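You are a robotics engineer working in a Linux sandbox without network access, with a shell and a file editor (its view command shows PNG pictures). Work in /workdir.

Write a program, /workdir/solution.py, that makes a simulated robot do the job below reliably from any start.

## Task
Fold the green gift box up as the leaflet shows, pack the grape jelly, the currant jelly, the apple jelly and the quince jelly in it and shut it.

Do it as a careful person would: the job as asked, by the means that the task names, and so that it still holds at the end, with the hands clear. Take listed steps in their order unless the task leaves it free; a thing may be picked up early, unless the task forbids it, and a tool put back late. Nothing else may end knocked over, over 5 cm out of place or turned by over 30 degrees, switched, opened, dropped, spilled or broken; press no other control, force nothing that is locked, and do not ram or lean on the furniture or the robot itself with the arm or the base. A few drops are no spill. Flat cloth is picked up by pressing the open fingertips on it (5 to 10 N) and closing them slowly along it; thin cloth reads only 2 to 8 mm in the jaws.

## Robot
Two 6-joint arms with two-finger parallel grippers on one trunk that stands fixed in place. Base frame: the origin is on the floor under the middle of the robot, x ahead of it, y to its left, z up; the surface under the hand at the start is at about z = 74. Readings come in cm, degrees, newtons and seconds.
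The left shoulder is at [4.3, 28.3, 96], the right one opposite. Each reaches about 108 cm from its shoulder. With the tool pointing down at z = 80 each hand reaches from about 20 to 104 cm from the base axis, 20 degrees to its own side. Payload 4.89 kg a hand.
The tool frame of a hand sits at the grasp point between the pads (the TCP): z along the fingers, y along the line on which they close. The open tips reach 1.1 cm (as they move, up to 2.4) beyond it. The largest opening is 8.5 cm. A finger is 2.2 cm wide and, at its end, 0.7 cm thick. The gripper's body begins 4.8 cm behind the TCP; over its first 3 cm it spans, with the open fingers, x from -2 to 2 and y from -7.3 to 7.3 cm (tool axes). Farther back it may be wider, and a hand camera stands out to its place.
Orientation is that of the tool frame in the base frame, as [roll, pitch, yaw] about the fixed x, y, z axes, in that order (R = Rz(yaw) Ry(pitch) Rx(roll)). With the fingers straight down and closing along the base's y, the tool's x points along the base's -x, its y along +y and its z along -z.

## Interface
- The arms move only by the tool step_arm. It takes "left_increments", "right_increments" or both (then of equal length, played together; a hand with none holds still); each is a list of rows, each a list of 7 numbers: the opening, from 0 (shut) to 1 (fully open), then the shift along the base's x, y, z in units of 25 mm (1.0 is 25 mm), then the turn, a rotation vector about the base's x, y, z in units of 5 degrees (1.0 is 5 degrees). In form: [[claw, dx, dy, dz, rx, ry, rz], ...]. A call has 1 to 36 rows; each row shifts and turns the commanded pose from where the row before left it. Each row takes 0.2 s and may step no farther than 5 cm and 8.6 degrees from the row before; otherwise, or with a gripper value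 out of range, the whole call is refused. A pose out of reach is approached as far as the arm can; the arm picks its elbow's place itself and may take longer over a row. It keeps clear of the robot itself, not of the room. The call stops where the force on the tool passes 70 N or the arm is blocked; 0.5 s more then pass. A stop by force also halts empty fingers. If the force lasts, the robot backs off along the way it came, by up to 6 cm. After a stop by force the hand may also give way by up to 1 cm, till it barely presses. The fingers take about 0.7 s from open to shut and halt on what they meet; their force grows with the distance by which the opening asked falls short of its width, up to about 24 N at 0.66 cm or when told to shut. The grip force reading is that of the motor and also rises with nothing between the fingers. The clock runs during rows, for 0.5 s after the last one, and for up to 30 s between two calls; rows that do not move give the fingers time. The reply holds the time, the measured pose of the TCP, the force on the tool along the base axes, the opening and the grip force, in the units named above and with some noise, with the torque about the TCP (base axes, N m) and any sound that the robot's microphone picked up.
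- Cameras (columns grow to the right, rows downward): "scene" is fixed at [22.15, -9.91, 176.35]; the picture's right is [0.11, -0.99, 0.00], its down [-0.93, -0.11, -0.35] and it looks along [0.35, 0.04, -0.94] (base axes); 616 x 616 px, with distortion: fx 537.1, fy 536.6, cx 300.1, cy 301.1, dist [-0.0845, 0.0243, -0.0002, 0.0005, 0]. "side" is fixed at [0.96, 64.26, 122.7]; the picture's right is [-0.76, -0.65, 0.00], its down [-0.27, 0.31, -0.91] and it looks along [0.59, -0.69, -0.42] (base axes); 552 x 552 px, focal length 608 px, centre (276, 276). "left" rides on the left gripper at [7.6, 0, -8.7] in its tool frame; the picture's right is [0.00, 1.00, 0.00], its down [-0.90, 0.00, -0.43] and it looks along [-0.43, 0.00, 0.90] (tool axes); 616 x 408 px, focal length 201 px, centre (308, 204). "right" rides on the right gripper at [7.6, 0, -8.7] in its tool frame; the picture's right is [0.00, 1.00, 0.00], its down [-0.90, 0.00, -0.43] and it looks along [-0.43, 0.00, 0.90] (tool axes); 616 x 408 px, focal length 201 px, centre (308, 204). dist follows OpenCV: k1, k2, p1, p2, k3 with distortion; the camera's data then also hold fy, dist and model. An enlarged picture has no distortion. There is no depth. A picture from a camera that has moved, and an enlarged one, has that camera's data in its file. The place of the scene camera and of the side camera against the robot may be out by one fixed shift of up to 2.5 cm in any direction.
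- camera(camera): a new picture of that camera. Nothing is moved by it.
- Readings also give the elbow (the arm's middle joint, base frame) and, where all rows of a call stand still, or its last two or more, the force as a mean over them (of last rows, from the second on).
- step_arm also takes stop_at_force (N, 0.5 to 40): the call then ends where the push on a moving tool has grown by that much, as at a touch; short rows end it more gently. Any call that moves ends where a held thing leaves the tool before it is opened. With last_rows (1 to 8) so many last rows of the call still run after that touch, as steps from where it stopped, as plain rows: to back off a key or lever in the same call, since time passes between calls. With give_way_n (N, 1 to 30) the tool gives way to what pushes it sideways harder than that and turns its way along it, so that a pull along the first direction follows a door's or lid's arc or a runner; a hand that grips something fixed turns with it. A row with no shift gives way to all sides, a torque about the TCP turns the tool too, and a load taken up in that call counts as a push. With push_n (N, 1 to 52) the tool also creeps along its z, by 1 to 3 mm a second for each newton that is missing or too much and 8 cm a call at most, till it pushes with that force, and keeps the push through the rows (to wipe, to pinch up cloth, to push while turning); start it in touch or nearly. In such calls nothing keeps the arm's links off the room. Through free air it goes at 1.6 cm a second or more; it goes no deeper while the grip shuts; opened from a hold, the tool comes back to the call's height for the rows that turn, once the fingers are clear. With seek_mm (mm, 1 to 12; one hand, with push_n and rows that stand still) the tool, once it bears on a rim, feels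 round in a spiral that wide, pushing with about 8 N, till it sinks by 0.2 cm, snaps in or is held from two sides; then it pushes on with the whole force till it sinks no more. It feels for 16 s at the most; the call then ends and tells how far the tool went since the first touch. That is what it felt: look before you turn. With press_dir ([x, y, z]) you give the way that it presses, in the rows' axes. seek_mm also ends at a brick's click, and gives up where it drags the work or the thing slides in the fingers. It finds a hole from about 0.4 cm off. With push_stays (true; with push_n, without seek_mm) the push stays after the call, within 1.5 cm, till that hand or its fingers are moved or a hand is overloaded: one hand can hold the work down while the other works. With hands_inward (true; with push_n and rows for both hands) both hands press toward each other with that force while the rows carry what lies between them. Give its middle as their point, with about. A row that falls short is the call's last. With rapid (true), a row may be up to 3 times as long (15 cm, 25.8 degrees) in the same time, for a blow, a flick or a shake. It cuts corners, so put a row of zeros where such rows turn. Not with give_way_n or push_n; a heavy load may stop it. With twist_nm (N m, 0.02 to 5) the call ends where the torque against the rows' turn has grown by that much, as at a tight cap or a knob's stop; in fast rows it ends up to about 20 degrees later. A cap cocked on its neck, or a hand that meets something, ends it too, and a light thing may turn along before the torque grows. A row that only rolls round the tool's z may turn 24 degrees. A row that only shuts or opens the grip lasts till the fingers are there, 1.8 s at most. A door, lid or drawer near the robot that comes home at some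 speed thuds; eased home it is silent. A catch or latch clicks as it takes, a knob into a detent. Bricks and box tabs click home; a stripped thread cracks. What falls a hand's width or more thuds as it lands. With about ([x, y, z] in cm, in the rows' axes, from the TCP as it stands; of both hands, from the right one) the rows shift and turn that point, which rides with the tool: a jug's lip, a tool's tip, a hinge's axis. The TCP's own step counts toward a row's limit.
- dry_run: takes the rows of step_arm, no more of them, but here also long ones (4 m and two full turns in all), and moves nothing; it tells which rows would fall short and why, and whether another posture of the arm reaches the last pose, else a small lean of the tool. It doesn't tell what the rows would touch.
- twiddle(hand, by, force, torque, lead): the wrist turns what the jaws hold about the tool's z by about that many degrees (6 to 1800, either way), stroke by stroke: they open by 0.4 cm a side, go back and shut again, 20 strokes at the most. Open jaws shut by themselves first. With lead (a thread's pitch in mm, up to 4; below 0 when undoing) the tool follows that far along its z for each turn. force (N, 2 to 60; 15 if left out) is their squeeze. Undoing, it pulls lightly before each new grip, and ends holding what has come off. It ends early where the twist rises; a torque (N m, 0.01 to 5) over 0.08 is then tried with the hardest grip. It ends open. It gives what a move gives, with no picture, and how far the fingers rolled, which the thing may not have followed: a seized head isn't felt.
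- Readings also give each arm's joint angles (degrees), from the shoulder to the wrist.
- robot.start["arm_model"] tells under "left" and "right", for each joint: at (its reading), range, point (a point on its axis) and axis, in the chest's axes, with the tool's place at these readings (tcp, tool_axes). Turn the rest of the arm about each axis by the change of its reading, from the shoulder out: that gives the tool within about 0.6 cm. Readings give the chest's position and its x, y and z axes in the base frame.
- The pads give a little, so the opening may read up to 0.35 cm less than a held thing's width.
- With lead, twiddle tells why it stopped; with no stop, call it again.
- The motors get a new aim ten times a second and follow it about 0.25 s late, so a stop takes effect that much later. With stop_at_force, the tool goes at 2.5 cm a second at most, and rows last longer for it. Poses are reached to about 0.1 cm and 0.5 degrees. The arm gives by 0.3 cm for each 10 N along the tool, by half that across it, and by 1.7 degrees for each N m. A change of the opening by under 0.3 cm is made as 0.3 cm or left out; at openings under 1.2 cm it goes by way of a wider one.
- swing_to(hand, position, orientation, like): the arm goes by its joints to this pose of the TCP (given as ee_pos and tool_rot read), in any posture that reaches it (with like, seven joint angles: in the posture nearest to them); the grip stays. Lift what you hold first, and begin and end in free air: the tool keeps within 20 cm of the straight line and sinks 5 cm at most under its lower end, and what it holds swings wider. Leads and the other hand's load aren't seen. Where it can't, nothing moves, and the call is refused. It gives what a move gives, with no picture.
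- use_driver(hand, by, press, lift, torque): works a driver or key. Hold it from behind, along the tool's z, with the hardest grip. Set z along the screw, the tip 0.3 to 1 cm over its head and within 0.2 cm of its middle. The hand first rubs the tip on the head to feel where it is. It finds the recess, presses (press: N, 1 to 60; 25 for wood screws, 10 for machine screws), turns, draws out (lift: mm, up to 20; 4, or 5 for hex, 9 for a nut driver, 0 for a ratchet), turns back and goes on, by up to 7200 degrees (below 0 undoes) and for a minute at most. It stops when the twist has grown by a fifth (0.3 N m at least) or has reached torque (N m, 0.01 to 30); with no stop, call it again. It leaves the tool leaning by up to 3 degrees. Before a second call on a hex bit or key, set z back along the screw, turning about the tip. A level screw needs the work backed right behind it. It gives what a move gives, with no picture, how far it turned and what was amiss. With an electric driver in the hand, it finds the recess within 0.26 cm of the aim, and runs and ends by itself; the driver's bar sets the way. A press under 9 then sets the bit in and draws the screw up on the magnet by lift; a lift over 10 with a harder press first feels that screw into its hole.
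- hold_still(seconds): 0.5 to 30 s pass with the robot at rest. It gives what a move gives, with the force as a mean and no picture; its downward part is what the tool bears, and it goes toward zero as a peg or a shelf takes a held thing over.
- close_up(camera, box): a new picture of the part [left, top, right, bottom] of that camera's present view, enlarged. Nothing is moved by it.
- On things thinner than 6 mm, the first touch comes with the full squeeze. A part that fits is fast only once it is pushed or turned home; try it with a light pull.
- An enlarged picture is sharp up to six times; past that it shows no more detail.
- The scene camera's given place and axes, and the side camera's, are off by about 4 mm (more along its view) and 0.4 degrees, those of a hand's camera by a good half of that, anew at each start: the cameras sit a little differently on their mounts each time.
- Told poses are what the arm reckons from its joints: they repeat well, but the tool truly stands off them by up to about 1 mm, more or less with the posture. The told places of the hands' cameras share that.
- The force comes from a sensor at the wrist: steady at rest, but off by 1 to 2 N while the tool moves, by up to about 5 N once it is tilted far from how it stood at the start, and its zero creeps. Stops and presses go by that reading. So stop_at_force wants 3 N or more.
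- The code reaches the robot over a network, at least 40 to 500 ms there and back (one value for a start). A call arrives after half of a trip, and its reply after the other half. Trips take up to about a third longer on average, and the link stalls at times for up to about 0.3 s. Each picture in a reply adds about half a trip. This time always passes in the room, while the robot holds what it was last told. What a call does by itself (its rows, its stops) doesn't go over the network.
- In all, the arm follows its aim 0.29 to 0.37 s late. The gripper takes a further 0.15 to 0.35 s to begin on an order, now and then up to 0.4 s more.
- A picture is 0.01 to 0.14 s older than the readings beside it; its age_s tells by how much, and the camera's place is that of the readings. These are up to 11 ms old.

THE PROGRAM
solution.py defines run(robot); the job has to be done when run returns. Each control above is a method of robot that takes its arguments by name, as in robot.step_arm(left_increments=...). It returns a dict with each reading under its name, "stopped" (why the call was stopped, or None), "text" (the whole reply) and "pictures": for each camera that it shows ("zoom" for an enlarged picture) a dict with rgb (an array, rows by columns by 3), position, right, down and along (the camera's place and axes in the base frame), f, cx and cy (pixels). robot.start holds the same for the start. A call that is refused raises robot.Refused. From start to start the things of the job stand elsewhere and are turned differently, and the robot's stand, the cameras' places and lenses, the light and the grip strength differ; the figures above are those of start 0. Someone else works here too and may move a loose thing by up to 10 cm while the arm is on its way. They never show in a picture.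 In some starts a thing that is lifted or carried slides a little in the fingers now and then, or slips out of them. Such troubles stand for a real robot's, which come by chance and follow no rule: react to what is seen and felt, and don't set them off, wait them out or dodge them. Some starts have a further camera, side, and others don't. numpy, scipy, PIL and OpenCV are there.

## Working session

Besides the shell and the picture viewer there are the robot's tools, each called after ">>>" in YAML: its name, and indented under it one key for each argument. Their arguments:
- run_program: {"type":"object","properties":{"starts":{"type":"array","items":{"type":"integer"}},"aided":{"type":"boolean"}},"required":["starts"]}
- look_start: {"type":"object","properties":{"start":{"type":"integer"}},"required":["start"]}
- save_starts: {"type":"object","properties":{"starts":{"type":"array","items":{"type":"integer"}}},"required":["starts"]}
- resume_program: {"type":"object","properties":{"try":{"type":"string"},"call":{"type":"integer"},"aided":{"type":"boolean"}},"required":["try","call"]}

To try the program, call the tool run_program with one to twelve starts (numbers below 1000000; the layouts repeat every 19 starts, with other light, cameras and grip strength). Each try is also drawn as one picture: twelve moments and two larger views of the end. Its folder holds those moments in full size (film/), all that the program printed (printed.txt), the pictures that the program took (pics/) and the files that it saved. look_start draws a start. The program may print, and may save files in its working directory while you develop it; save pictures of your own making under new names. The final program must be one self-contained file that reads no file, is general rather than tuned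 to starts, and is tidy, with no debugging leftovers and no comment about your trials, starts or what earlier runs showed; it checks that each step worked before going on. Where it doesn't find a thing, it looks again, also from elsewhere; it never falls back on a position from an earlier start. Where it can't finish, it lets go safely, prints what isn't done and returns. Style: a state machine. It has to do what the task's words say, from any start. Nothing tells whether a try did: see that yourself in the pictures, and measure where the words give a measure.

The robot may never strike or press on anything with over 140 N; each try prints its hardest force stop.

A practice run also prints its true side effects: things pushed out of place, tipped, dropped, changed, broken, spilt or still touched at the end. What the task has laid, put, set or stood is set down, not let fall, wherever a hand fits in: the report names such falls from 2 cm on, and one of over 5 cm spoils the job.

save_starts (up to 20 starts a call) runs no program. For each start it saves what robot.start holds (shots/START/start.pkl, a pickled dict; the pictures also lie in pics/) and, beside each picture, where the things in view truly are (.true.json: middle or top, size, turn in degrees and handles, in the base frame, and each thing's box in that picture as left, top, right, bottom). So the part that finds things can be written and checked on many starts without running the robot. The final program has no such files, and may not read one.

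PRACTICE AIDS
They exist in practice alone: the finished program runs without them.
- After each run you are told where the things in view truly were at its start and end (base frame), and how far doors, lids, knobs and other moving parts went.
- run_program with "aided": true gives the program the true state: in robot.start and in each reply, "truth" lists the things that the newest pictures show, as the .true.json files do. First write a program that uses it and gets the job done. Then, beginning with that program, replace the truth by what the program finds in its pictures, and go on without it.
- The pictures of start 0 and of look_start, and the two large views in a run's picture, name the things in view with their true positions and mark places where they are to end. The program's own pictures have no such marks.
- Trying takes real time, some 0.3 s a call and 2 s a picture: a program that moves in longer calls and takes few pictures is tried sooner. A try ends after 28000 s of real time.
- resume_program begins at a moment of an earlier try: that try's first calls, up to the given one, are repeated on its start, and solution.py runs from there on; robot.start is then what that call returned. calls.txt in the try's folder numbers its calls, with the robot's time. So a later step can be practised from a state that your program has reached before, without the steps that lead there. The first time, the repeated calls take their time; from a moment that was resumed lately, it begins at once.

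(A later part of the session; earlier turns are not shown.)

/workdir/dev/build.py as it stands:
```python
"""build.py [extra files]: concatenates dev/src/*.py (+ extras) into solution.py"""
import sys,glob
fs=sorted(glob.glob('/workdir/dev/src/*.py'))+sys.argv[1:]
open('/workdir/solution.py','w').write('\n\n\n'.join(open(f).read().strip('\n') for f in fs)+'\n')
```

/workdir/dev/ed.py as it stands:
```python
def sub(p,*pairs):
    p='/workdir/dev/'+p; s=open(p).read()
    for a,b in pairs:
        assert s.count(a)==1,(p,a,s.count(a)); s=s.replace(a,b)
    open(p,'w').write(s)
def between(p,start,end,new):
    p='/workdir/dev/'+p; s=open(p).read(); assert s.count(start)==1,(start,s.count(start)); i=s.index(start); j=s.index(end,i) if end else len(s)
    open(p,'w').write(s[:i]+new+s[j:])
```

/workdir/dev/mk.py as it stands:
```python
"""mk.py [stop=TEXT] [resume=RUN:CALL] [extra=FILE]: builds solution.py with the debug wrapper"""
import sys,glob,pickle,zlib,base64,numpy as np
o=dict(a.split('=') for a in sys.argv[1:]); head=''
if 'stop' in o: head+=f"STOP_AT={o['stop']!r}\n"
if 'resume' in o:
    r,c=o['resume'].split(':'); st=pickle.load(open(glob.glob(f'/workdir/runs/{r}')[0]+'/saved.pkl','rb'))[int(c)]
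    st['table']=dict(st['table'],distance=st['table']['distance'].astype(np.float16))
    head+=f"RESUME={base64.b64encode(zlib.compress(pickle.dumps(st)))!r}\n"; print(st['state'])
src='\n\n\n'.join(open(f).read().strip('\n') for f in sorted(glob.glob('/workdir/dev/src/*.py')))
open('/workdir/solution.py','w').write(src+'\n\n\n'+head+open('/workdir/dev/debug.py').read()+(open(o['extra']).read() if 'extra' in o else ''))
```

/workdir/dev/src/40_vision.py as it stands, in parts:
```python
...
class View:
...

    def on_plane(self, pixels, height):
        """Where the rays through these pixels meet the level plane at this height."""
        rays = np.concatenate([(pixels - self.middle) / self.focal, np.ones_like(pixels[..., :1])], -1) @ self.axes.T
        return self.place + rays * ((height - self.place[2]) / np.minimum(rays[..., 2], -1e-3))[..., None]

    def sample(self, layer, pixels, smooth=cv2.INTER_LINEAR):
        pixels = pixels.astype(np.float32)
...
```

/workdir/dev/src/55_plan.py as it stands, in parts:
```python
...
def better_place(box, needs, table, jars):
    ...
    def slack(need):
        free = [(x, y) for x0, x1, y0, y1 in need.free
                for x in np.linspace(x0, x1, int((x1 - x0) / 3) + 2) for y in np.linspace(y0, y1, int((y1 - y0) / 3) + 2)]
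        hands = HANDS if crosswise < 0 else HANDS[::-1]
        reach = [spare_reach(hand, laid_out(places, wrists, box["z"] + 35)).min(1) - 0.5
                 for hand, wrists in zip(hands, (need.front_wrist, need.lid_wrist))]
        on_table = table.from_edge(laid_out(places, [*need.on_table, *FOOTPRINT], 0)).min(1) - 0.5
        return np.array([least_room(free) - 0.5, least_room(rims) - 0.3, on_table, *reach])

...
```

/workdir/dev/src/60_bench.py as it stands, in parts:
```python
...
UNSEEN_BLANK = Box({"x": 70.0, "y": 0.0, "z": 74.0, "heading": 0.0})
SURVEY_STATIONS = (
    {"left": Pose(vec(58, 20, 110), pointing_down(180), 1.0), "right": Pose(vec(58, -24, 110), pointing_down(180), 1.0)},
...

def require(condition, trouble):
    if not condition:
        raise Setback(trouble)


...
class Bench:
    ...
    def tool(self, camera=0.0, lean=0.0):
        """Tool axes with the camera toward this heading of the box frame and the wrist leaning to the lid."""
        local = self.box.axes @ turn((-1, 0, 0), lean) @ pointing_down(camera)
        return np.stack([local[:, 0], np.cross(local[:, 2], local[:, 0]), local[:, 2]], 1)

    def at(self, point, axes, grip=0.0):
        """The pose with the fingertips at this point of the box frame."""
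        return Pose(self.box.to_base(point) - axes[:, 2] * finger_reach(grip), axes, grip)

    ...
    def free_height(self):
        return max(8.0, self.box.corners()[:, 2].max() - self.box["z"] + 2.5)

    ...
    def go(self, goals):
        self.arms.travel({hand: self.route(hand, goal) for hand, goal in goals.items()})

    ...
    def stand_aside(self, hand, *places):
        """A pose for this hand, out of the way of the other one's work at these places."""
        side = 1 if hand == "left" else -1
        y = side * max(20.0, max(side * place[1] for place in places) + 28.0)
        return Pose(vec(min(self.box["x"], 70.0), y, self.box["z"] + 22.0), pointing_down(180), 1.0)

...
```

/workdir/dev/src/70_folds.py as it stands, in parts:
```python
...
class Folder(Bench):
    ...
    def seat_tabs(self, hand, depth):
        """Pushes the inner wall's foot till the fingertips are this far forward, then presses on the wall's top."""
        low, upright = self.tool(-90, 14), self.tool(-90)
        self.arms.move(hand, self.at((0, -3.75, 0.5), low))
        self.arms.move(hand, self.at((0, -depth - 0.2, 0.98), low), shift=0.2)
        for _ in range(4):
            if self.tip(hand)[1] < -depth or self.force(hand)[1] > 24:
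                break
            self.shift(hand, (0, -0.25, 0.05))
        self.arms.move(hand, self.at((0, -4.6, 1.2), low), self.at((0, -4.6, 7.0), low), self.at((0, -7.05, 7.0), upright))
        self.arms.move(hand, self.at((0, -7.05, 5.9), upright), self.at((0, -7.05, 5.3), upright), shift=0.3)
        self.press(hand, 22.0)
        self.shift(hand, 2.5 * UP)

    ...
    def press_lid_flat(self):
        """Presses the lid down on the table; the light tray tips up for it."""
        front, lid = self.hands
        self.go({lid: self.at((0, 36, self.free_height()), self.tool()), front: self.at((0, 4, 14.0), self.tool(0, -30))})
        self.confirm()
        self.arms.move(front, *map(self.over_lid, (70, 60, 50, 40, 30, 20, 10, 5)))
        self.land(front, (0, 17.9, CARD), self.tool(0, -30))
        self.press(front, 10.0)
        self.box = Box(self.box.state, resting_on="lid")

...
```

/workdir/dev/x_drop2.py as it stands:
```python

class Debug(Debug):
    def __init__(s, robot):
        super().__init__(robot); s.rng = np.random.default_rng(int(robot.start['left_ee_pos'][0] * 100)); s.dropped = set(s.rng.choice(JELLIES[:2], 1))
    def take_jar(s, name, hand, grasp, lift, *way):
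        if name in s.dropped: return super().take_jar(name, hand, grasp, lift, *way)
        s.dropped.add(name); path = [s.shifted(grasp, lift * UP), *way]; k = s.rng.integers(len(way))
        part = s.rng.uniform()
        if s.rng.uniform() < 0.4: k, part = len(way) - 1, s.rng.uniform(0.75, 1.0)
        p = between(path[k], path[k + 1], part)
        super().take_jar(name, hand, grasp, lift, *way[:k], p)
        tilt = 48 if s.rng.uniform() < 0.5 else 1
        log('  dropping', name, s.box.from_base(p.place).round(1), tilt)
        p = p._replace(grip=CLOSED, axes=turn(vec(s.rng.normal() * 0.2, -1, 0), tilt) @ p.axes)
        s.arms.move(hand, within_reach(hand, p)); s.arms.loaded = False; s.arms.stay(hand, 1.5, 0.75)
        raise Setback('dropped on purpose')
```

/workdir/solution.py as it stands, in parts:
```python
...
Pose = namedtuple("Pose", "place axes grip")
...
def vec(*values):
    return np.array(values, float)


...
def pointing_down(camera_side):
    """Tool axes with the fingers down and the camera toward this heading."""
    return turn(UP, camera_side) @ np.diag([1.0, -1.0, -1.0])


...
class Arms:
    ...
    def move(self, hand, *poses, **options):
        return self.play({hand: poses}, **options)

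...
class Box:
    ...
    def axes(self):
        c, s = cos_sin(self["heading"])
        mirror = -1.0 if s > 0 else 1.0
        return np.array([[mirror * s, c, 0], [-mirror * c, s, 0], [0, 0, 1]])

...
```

```bash
cd /workdir; grep -ln "on_plane" dev/*.py; cat dev/ed.py; cat > dev/p1.py <<'EOF'
from ed import *
sub('src/40_vision.py', ('''    def on_plane(self, pixels, height):
        """Where the rays through these pixels meet the level plane at this height."""
        rays = np.concatenate([(pixels - self.middle) / self.focal, np.ones_like(pixels[..., :1])], -1) @ self.axes.T
        return self.place + rays * ((height - self.place[2]) / np.minimum(rays[..., 2], -1e-3))[..., None]

''', ''))
sub('src/55_plan.py', ('''        free = [(x, y) for x0, x1, y0, y1 in need.free
                for x in np.linspace(x0, x1, int((x1 - x0) / 3) + 2) for y in np.linspace(y0, y1, int((y1 - y0) / 3) + 2)]
''', '''        free = [(x, y) for x0, x1, y0, y1 in need.free
                for x in np.linspace(x0, x1, int((x1 - x0) / 3) + 2)
                for y in np.linspace(y0, y1, int((y1 - y0) / 3) + 2)]
'''))
between('src/60_bench.py', 'SURVEY_STATIONS = (', '\n\ndef require', '''

def lookout(x, y, z, camera_side=180):
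    return Pose(vec(x, y, z), pointing_down(camera_side), 1.0)


SURVEY_STATIONS = ({"left": lookout(58, 20, 110), "right": lookout(58, -24, 110)},
                   {"left": lookout(72, 22, 108, 90), "right": lookout(72, -30, 108, -90)})
FURTHER_STATIONS = ({"left": lookout(62, 38, 100), "right": lookout(62, -45, 100)},
                    {"left": lookout(80, 34, 104), "right": lookout(80, -38, 104)})
''')
sub('src/60_bench.py', ('return Pose(vec(min(self.box["x"], 70.0), y, self.box["z"] + 22.0), pointing_down(180), 1.0)', 'return lookout(min(self.box["x"], 70.0), y, self.box["z"] + 22.0)'))
sub('src/70_folds.py', ('''        self.arms.move(hand, self.at((0, -4.6, 1.2), low), self.at((0, -4.6, 7.0), low), self.at((0, -7.05, 7.0), upright))
''', '''        self.arms.move(hand, self.at((0, -4.6, 1.2), low), self.at((0, -4.6, 7.0), low),
                       self.at((0, -7.05, 7.0), upright))
'''), ('''        self.go({lid: self.at((0, 36, self.free_height()), self.tool()), front: self.at((0, 4, 14.0), self.tool(0, -30))})
''', '''        self.go({lid: self.at((0, 36, self.free_height()), self.tool()),
                 front: self.at((0, 4, 14.0), self.tool(0, -30))})
'''))
EOF
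python dev/p1.py; sed -n 1,28p dev/src/60_bench.py; python dev/build.py; python dev/lint.py solution.py; cat dev/debug.py
```

```text
def sub(p,*pairs):
    p='/workdir/dev/'+p; s=open(p).read()
    for a,b in pairs:
        assert s.count(a)==1,(p,a,s.count(a)); s=s.replace(a,b)
    open(p,'w').write(s)
def between(p,start,end,new):
    p='/workdir/dev/'+p; s=open(p).read(); assert s.count(start)==1,(start,s.count(start)); i=s.index(start); j=s.index(end,i) if end else len(s)
    open(p,'w').write(s[:i]+new+s[j:])
# --------------------------------------------------------------------------- moves at the box

HALF_FINGER = 1.1
TABLE_MIDDLE = (70.0, -5.0)  # the middle of where the robot searches
UNSEEN_BLANK = Box({"x": 70.0, "y": 0.0, "z": 74.0, "heading": 0.0})


def lookout(x, y, z, camera_side=180):
    return Pose(vec(x, y, z), pointing_down(camera_side), 1.0)


SURVEY_STATIONS = ({"left": lookout(58, 20, 110), "right": lookout(58, -24, 110)},
                   {"left": lookout(72, 22, 108, 90), "right": lookout(72, -30, 108, -90)})
FURTHER_STATIONS = ({"left": lookout(62, 38, 100), "right": lookout(62, -45, 100)},
                    {"left": lookout(80, 34, 104), "right": lookout(80, -38, 104)})


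def require(condition, trouble):
    if not condition:
        raise Setback(trouble)


def camera_turn(axes):
    """How far the hand's camera is turned away from facing the robot."""
    return np.degrees(np.arctan2(-axes[1, 0], -axes[0, 0]))


class Bench:
ARITY 410 mean rim, deeper, outer = (self.across(self.evidence, edges, (k - 1, k + 1)).mean(1) for k in (-6, -11, 6))
ARITY 942 mean via = [Pose((start.place + end.place) / 2, pointing_down(180 + np.mean(turns)), goal.grip)]
unused def __getitem__
# ======== dev only
import builtins, pickle, traceback, time, zlib, base64
np.set_printoptions(precision=2, suppress=True, linewidth=200)
STOP_AT = globals().get('STOP_AT'); RESUME = globals().get('RESUME')
def log(*a):
    with open('log.txt', 'a') as f: builtins.print(*a, file=f)
def print(*a): log('PRINT', *a); builtins.print(*[str(x)[:150] for x in a])
class Spy:
    def __init__(s, r):
        s.r, s.Refused, s.start, s.n, s.T, s.seen, s.t, s.pics = r, r.Refused, r.start, 0, {}, {}, 0, []; s.job = namedtuple('J', 'load')(None); s.note(r.start)
    def note(s, r):
        for t in r.get('truth') or []:
            o = s.T.get(t['name'])
            if o and 'centre' in t and not t['name'].startswith('green gift box ') and np.linalg.norm(np.subtract(o['centre'], t['centre'])) > 1.5 and 'jelly' in t['name'] and not getattr(s, 'job').load: log('   moved', s.n, t['name'], o['centre'], t['centre'], t.get('tilt'))
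            s.T[t['name']] = t; s.seen[t['name']] = s.n
        s.t = r.get('time', s.t)
    def __getattr__(s, k):
        def call(**kw):
            r = getattr(s.r, k)(**kw); s.n += 1; s.note(r)
            if k == 'camera': s.pics.append((kw['camera'], s.n))
            st = r.get('stopped')
            if st and 'as was asked' not in st: log('   !', s.n, st[:110])
            if r.get('heard'): log('   heard', s.n, r['heard'])
            return r
        return call
class Stop(Exception): pass
def true_state(spy, box):
    T = spy.T; b = T.get('green gift box'); out = {}
    if not b: return out
    h = wrap(b['yaw'] + 90); out = dict(x=b['centre'][0], y=b['centre'][1], heading=h)
    right = 'near' if np.cos(np.radians(b['yaw'])) < 0 else 'far'; left = 'far' if right == 'near' else 'near'
    for k, t in T.items():
        if k.startswith('green gift box ') and 'now' in t:
            n = k[15:].replace('right', right).replace('left', left).replace('lid wing', 'wing').replace('lid flap', 'flap')
            out[n] = t['now']; out['age ' + n] = spy.n - spy.seen[k]
    if b.get('tilt', 0) > 5 and 'green gift box lid' in T:
        c, s = cos_sin(h); out['x'], out['y'] = vec(*T['green gift box lid']['centre'][:2]) - 19.42 * vec(c, s)
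    return out
def short(n): return ''.join(w[0] for w in n.split()) if ' ' in n else n
class Debug(Job):
    def __init__(s, robot):
        super().__init__(robot); s.obs = []; s.saved = {}; s.t0 = time.time()
        for k, f in list(s.states.items()): s.states[k] = s.wrapped(k, f)
        if RESUME:
            st = pickle.loads(zlib.decompress(base64.b64decode(RESUME)))
            s.box = Box(st['box'], st.get('on', 'floor')); s.mounts = st['mounts']; s.jars = st['jars']; s.table = Table.__new__(Table); s.table.__dict__ = st['table']
            for h in HANDS: s.arms.aim[h] = s.arms.aim[h]._replace(grip=st['grip'][h])
            for k in list(s.states):
                if k == st['state']: break
                del s.states[k]
            s.state = st['state']; s.packed = st.get('packed', {})
            s.views = s.shoot()
    def wrapped(s, k, f):
        def g():
            log(f'== {k} call {s.robot.n} t={s.robot.t} real {time.time()-s.t0:.0f}')
            if s.table:
                s.saved[s.robot.n] = dict(state=k, box=dict(s.box.state), on=s.box.resting_on, packed=dict(s.packed), mounts=dict(s.mounts), jars=dict(s.jars), table=s.table.__dict__, grip={h: s.arms.aim[h].grip for h in HANDS})
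                pickle.dump(s.saved, open('saved.pkl', 'wb'))
            if STOP_AT and STOP_AT in k: raise Stop()
            return f()
        return g
    def record(s, **kw):
        s.obs.append(dict(pics=s.robot.pics[-2:], allpics=list(s.robot.pics), mounts=dict(s.mounts), T=dict(s.robot.T), state=s.state, **kw)); pickle.dump(s.obs, open('obs.pkl', 'wb'))
    def observe(s, expected=None):
        before = s.box.changed(expected or {}); s.ctx = (before, list(expected or ())); super().observe(expected)
    def accept(s, b):
        before, expected = getattr(s, 'ctx', None) or (s.box, s.changing); s.ctx = None; t = 0
        T = true_state(s.robot, b)
        s.record(before=dict(before.state), on=b.resting_on, doubtful=expected, after=dict(b.state), true=T)
        txt = f"  obs{len(s.obs)-1} c{s.robot.n} ({b['x']:.1f},{b['y']:.1f},{b['heading']:.0f}){'L' * (b.resting_on == 'lid')} q{fit_quality(b, s.views):.2f}"
        if T: txt += f" e({b['x']-T['x']:.2f},{b['y']-T['y']:.2f},{wrap(b['heading']-T['heading']):.1f})"
        for n in PANELS:
            off = n in T and abs(b[n] - T[n]) > 12 and T['age ' + n] < 3
            if n in (expected or ()) or off: txt += f" {short(n)}={b[n]:.0f}" + (f"/{T[n]:.0f}{'?' if T['age '+n] > 2 else ''}" if n in T else '')
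        log(txt); super().accept(b)
    def sight_jar(s, hand, name, thorough=False):
        place = s.jars[name]; r = super().sight_jar(hand, name, thorough); t = s.robot.T.get(name + ' jelly')
        s.record(jar=name, place=place, seen=r and tuple(r), thorough=thorough)
        log(f'  sight{len(s.obs)-1}{"T" * thorough} c{s.robot.n}', hand, name, r and f'{r.place[:2].round(1)} cap {r.cap.round(1) + 0} s{r.score:.2f}', t and (t['centre'], t.get('tilt'))); return r
    def nudge(s, name, hand): log('  nudging', name); super().nudge(name, hand)
    def right_jar(s, name, cap): log('  righting', name, cap); super().right_jar(name, cap)
    def survey(s):
        super().survey(); s.record(survey=True)
        log('  z', round(s.box['z'], 2), 'edges', [(round(float(s.table.centre @ o + d), 1), o[:2]) for o, d in s.table.edges],
            {k[0]: (p[:2].round(1).tolist(), k + ' jelly' in s.robot.T and round(float(np.linalg.norm(p[:2] - s.robot.T[k + ' jelly']['centre'][:2])), 1)) for k, p in s.jars.items()})
    def drag(s, goal): log(f"  drag to ({goal['x']:.1f},{goal['y']:.1f},{goal['heading']:.0f})"); super().drag(goal)
    def show(s, tag, h): log(f'    {tag} c{s.robot.n} tip', s.tip(h), 'F', s.force(h).round(1), 'Fo', s.force(other_hand(h)).round(1), 'w', s.arms.width(h))
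    def lift_panel(s, hand, *a): super().lift_panel(hand, *a); s.show('lifted', hand)
    def pinch(s, hand, *a):
        try: super().pinch(hand, *a)
        finally: s.show('pinch', hand)
    def seat_tabs(s, hand, d):
        s.tabs = hand; super().seat_tabs(hand, d); s.tabs = None
    def shift(s, hand, by, **k):
        r = super().shift(hand, by, **k)
        if getattr(s, 'tabs', 0) and by[1]: s.show('tabs', hand)
        return r
    def set_down(s, hand, pose):
        name = s.load.name; t = s.robot.T.get(name + ' jelly'); p = s.arms.pose(hand).place
        if t and s.robot.n - s.robot.seen[name + ' jelly'] < 4:
            d = vec(*t['centre']) - p
            if np.linalg.norm(d - vec(0, 0, -1.2)) > 0.45 or t.get('tilt', 0) > 3: log('   moved in hand', name, d, t.get('tilt'), s.arms.width(hand))
        super().set_down(hand, pose)
    def count_jars(s): super().count_jars(); log('  packed', {k[0]: v[:2].round(1).tolist() for k, v in s.packed.items()})
    def press(s, hand, f):
        super().press(hand, f)
        if f == 22: s.show('press', hand)
def run(robot):
    j = Debug(Spy(robot)); j.robot.job = j
    try: j.work()
    except Stop: pass
    except Exception: log(traceback.format_exc()[-900:]); builtins.print('ERR')
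    log(f'end call {j.robot.n} t={j.robot.t} real {time.time()-j.t0:.0f}')
```

```bash
cd /workdir; python dev/mk.py "stop=far side" extra=dev/x_drop2.py; wc -l solution.py
```

```text
2028 solution.py
```

>>> run_program:
  starts: [57]
  aided: true

```text
start 57: the program ran to its end; ended at 90 s after 48 calls; force stops 0; side effects: none; picture: runs/044_start57/film.png
truly, at the start (base frame, cm): green gift box middle [54.8, 1.7, 74.1], turned 154.0 degrees; grape jelly middle [50.4, 34.8, 76.0], turned 120.0 degrees; green gift box inside top [54.8, 1.5, 74.3], turned 154.0 degrees; currant jelly middle [63.9, -32.9, 76.0], turned -128.0 degrees; apple jelly middle [69.8, 30.4, 76.0], turned 148.0 degrees; quince jelly middle [53.1, -34.9, 76.0], turned 53.0 degrees; green gift box left lid wing middle [55.3, -20.5, 74.1], turned to 0.0 degrees (shut 90.0, open 0.0); green gift box left back ear middle [60.6, -12.1, 74.1], turned to 0.0 degrees (shut 90.0, open 0.0); yellow round brick middle [54.6, -50.6, 75.2], turned -86.0 degrees; red two-by-four building plate middle [61.3, -51.9, 74.5], turned -90.0 degrees; green gift box lid flap middle [42.4, -23.8, 74.1], turned to 0.0 degrees (shut 90.0, open 0.0); green gift box lid middle [46.3, -15.8, 74.1], turned to -0.0 degrees (shut 90.0, open 0.0); black two-by-four brick middle [48.3, -52.1, 75.2], turned 93.0 degrees; black round brick middle [54.5, -57.1, 75.2], turned 87.0 degrees; green gift box back wall middle [50.5, -7.3, 74.1], turned to -0.0 degrees (shut 90.0, open 0.0); green gift box left side middle [64.9, -3.2, 74.1], turned to -0.0 degrees (shut 90.0, open 0.0)
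truly, at the end (base frame, cm): green gift box middle [60.3, 3.9, 74.2], turned 172.0 degrees; grape jelly middle [50.4, 34.8, 76.0], turned 120.0 degrees; green gift box inside top [60.3, 3.7, 74.3], turned 172.0 degrees; currant jelly middle [63.9, -32.9, 76.0], turned -128.0 degrees; apple jelly middle [69.8, 30.4, 76.0], turned 148.0 degrees; quince jelly middle [53.1, -34.9, 76.0], turned 53.0 degrees; green gift box inner wall middle [62.4, 19.5, 74.2], turned to -0.0 degrees (shut 90.0, open 0.0); green gift box wall top middle [62.1, 16.7, 74.2], turned to -0.0 degrees (shut 90.0, open 0.0); green gift box lid middle [57.6, -15.3, 74.2], turned to -0.0 degrees (shut 90.0, open 0.0); green gift box front wall middle [61.7, 13.8, 74.2], turned to 0.0 degrees (shut 90.0, open 0.0); green gift box back wall middle [58.9, -6.0, 74.2], turned to 0.0 degrees (shut 90.0, open 0.0); green gift box right front ear middle [51.2, 14.5, 76.8], turned to -41.5 degrees (shut 90.0, open 0.0); green gift box right back ear middle [48.7, -3.8, 76.8], turned to -41.5 degrees (shut 90.0, open 0.0); green gift box left lid wing middle [67.6, -17.0, 74.2], turned to 0.1 degrees (shut 90.0, open 0.0); green gift box right lid wing middle [47.5, -14.2, 74.2], turned to 0.1 degrees (shut 90.0, open 0.0); green gift box lid flap middle [56.4, -24.2, 74.2], turned to 0.1 degrees (shut 90.0, open 0.0)
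truly, parts that move: green gift box left lid wing turns from 90 (shut) to 0 (open) degrees: 0 at the start, 0 to 0.1 on the way, 0.1 at the end; green gift box left back ear turns from 90 (shut) to 0 (open) degrees: 0 at the start, 0 to 0 on the way, 0 at the end; green gift box lid flap turns from 90 (shut) to 0 (open) degrees: 0 at the start, 0 to 0.1 on the way, 0.1 at the end; green gift box lid turns from 90 (shut) to 0 (open) degrees: -0 at the start, -0 to -0 on the way, -0 at the end; green gift box back wall turns from 90 (shut) to 0 (open) degrees: -0 at the start, -0 to -0 on the way, 0 at the end; green gift box left side turns from 90 (shut) to 0 (open) degrees: -0 at the start, -0 to -0 on the way, 0 at the end; green gift box inner wall turns from 90 (shut) to 0 (open) degrees: -0 at the start, -0 to -0 on the way, -0 at the end; green gift box wall top turns from 90 (shut) to 0 (open) degrees: -0 at the start, -0 to -0 on the way, -0 at the end
```

```bash
cd /workdir; python dev/mk.py extra=dev/x_drop2.py; python dev/lint.py solution.py | grep -v "^long" | head
```

```text
ARITY 1904 print with open('log.txt', 'a') as f: builtins.print(*a, file=f)
ARITY 410 mean rim, deeper, outer = (self.across(self.evidence, edges, (k - 1, k + 1)).mean(1) for k in (-6, -11, 6))
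ARITY 942 mean via = [Pose((start.place + end.place) / 2, pointing_down(180 + np.mean(turns)), goal.grip)]
unused def __getitem__
unused def __getattr__
unused local true_state box
unused local accept t
unused local nudge s
unused local right_jar s
unused local drag s
```

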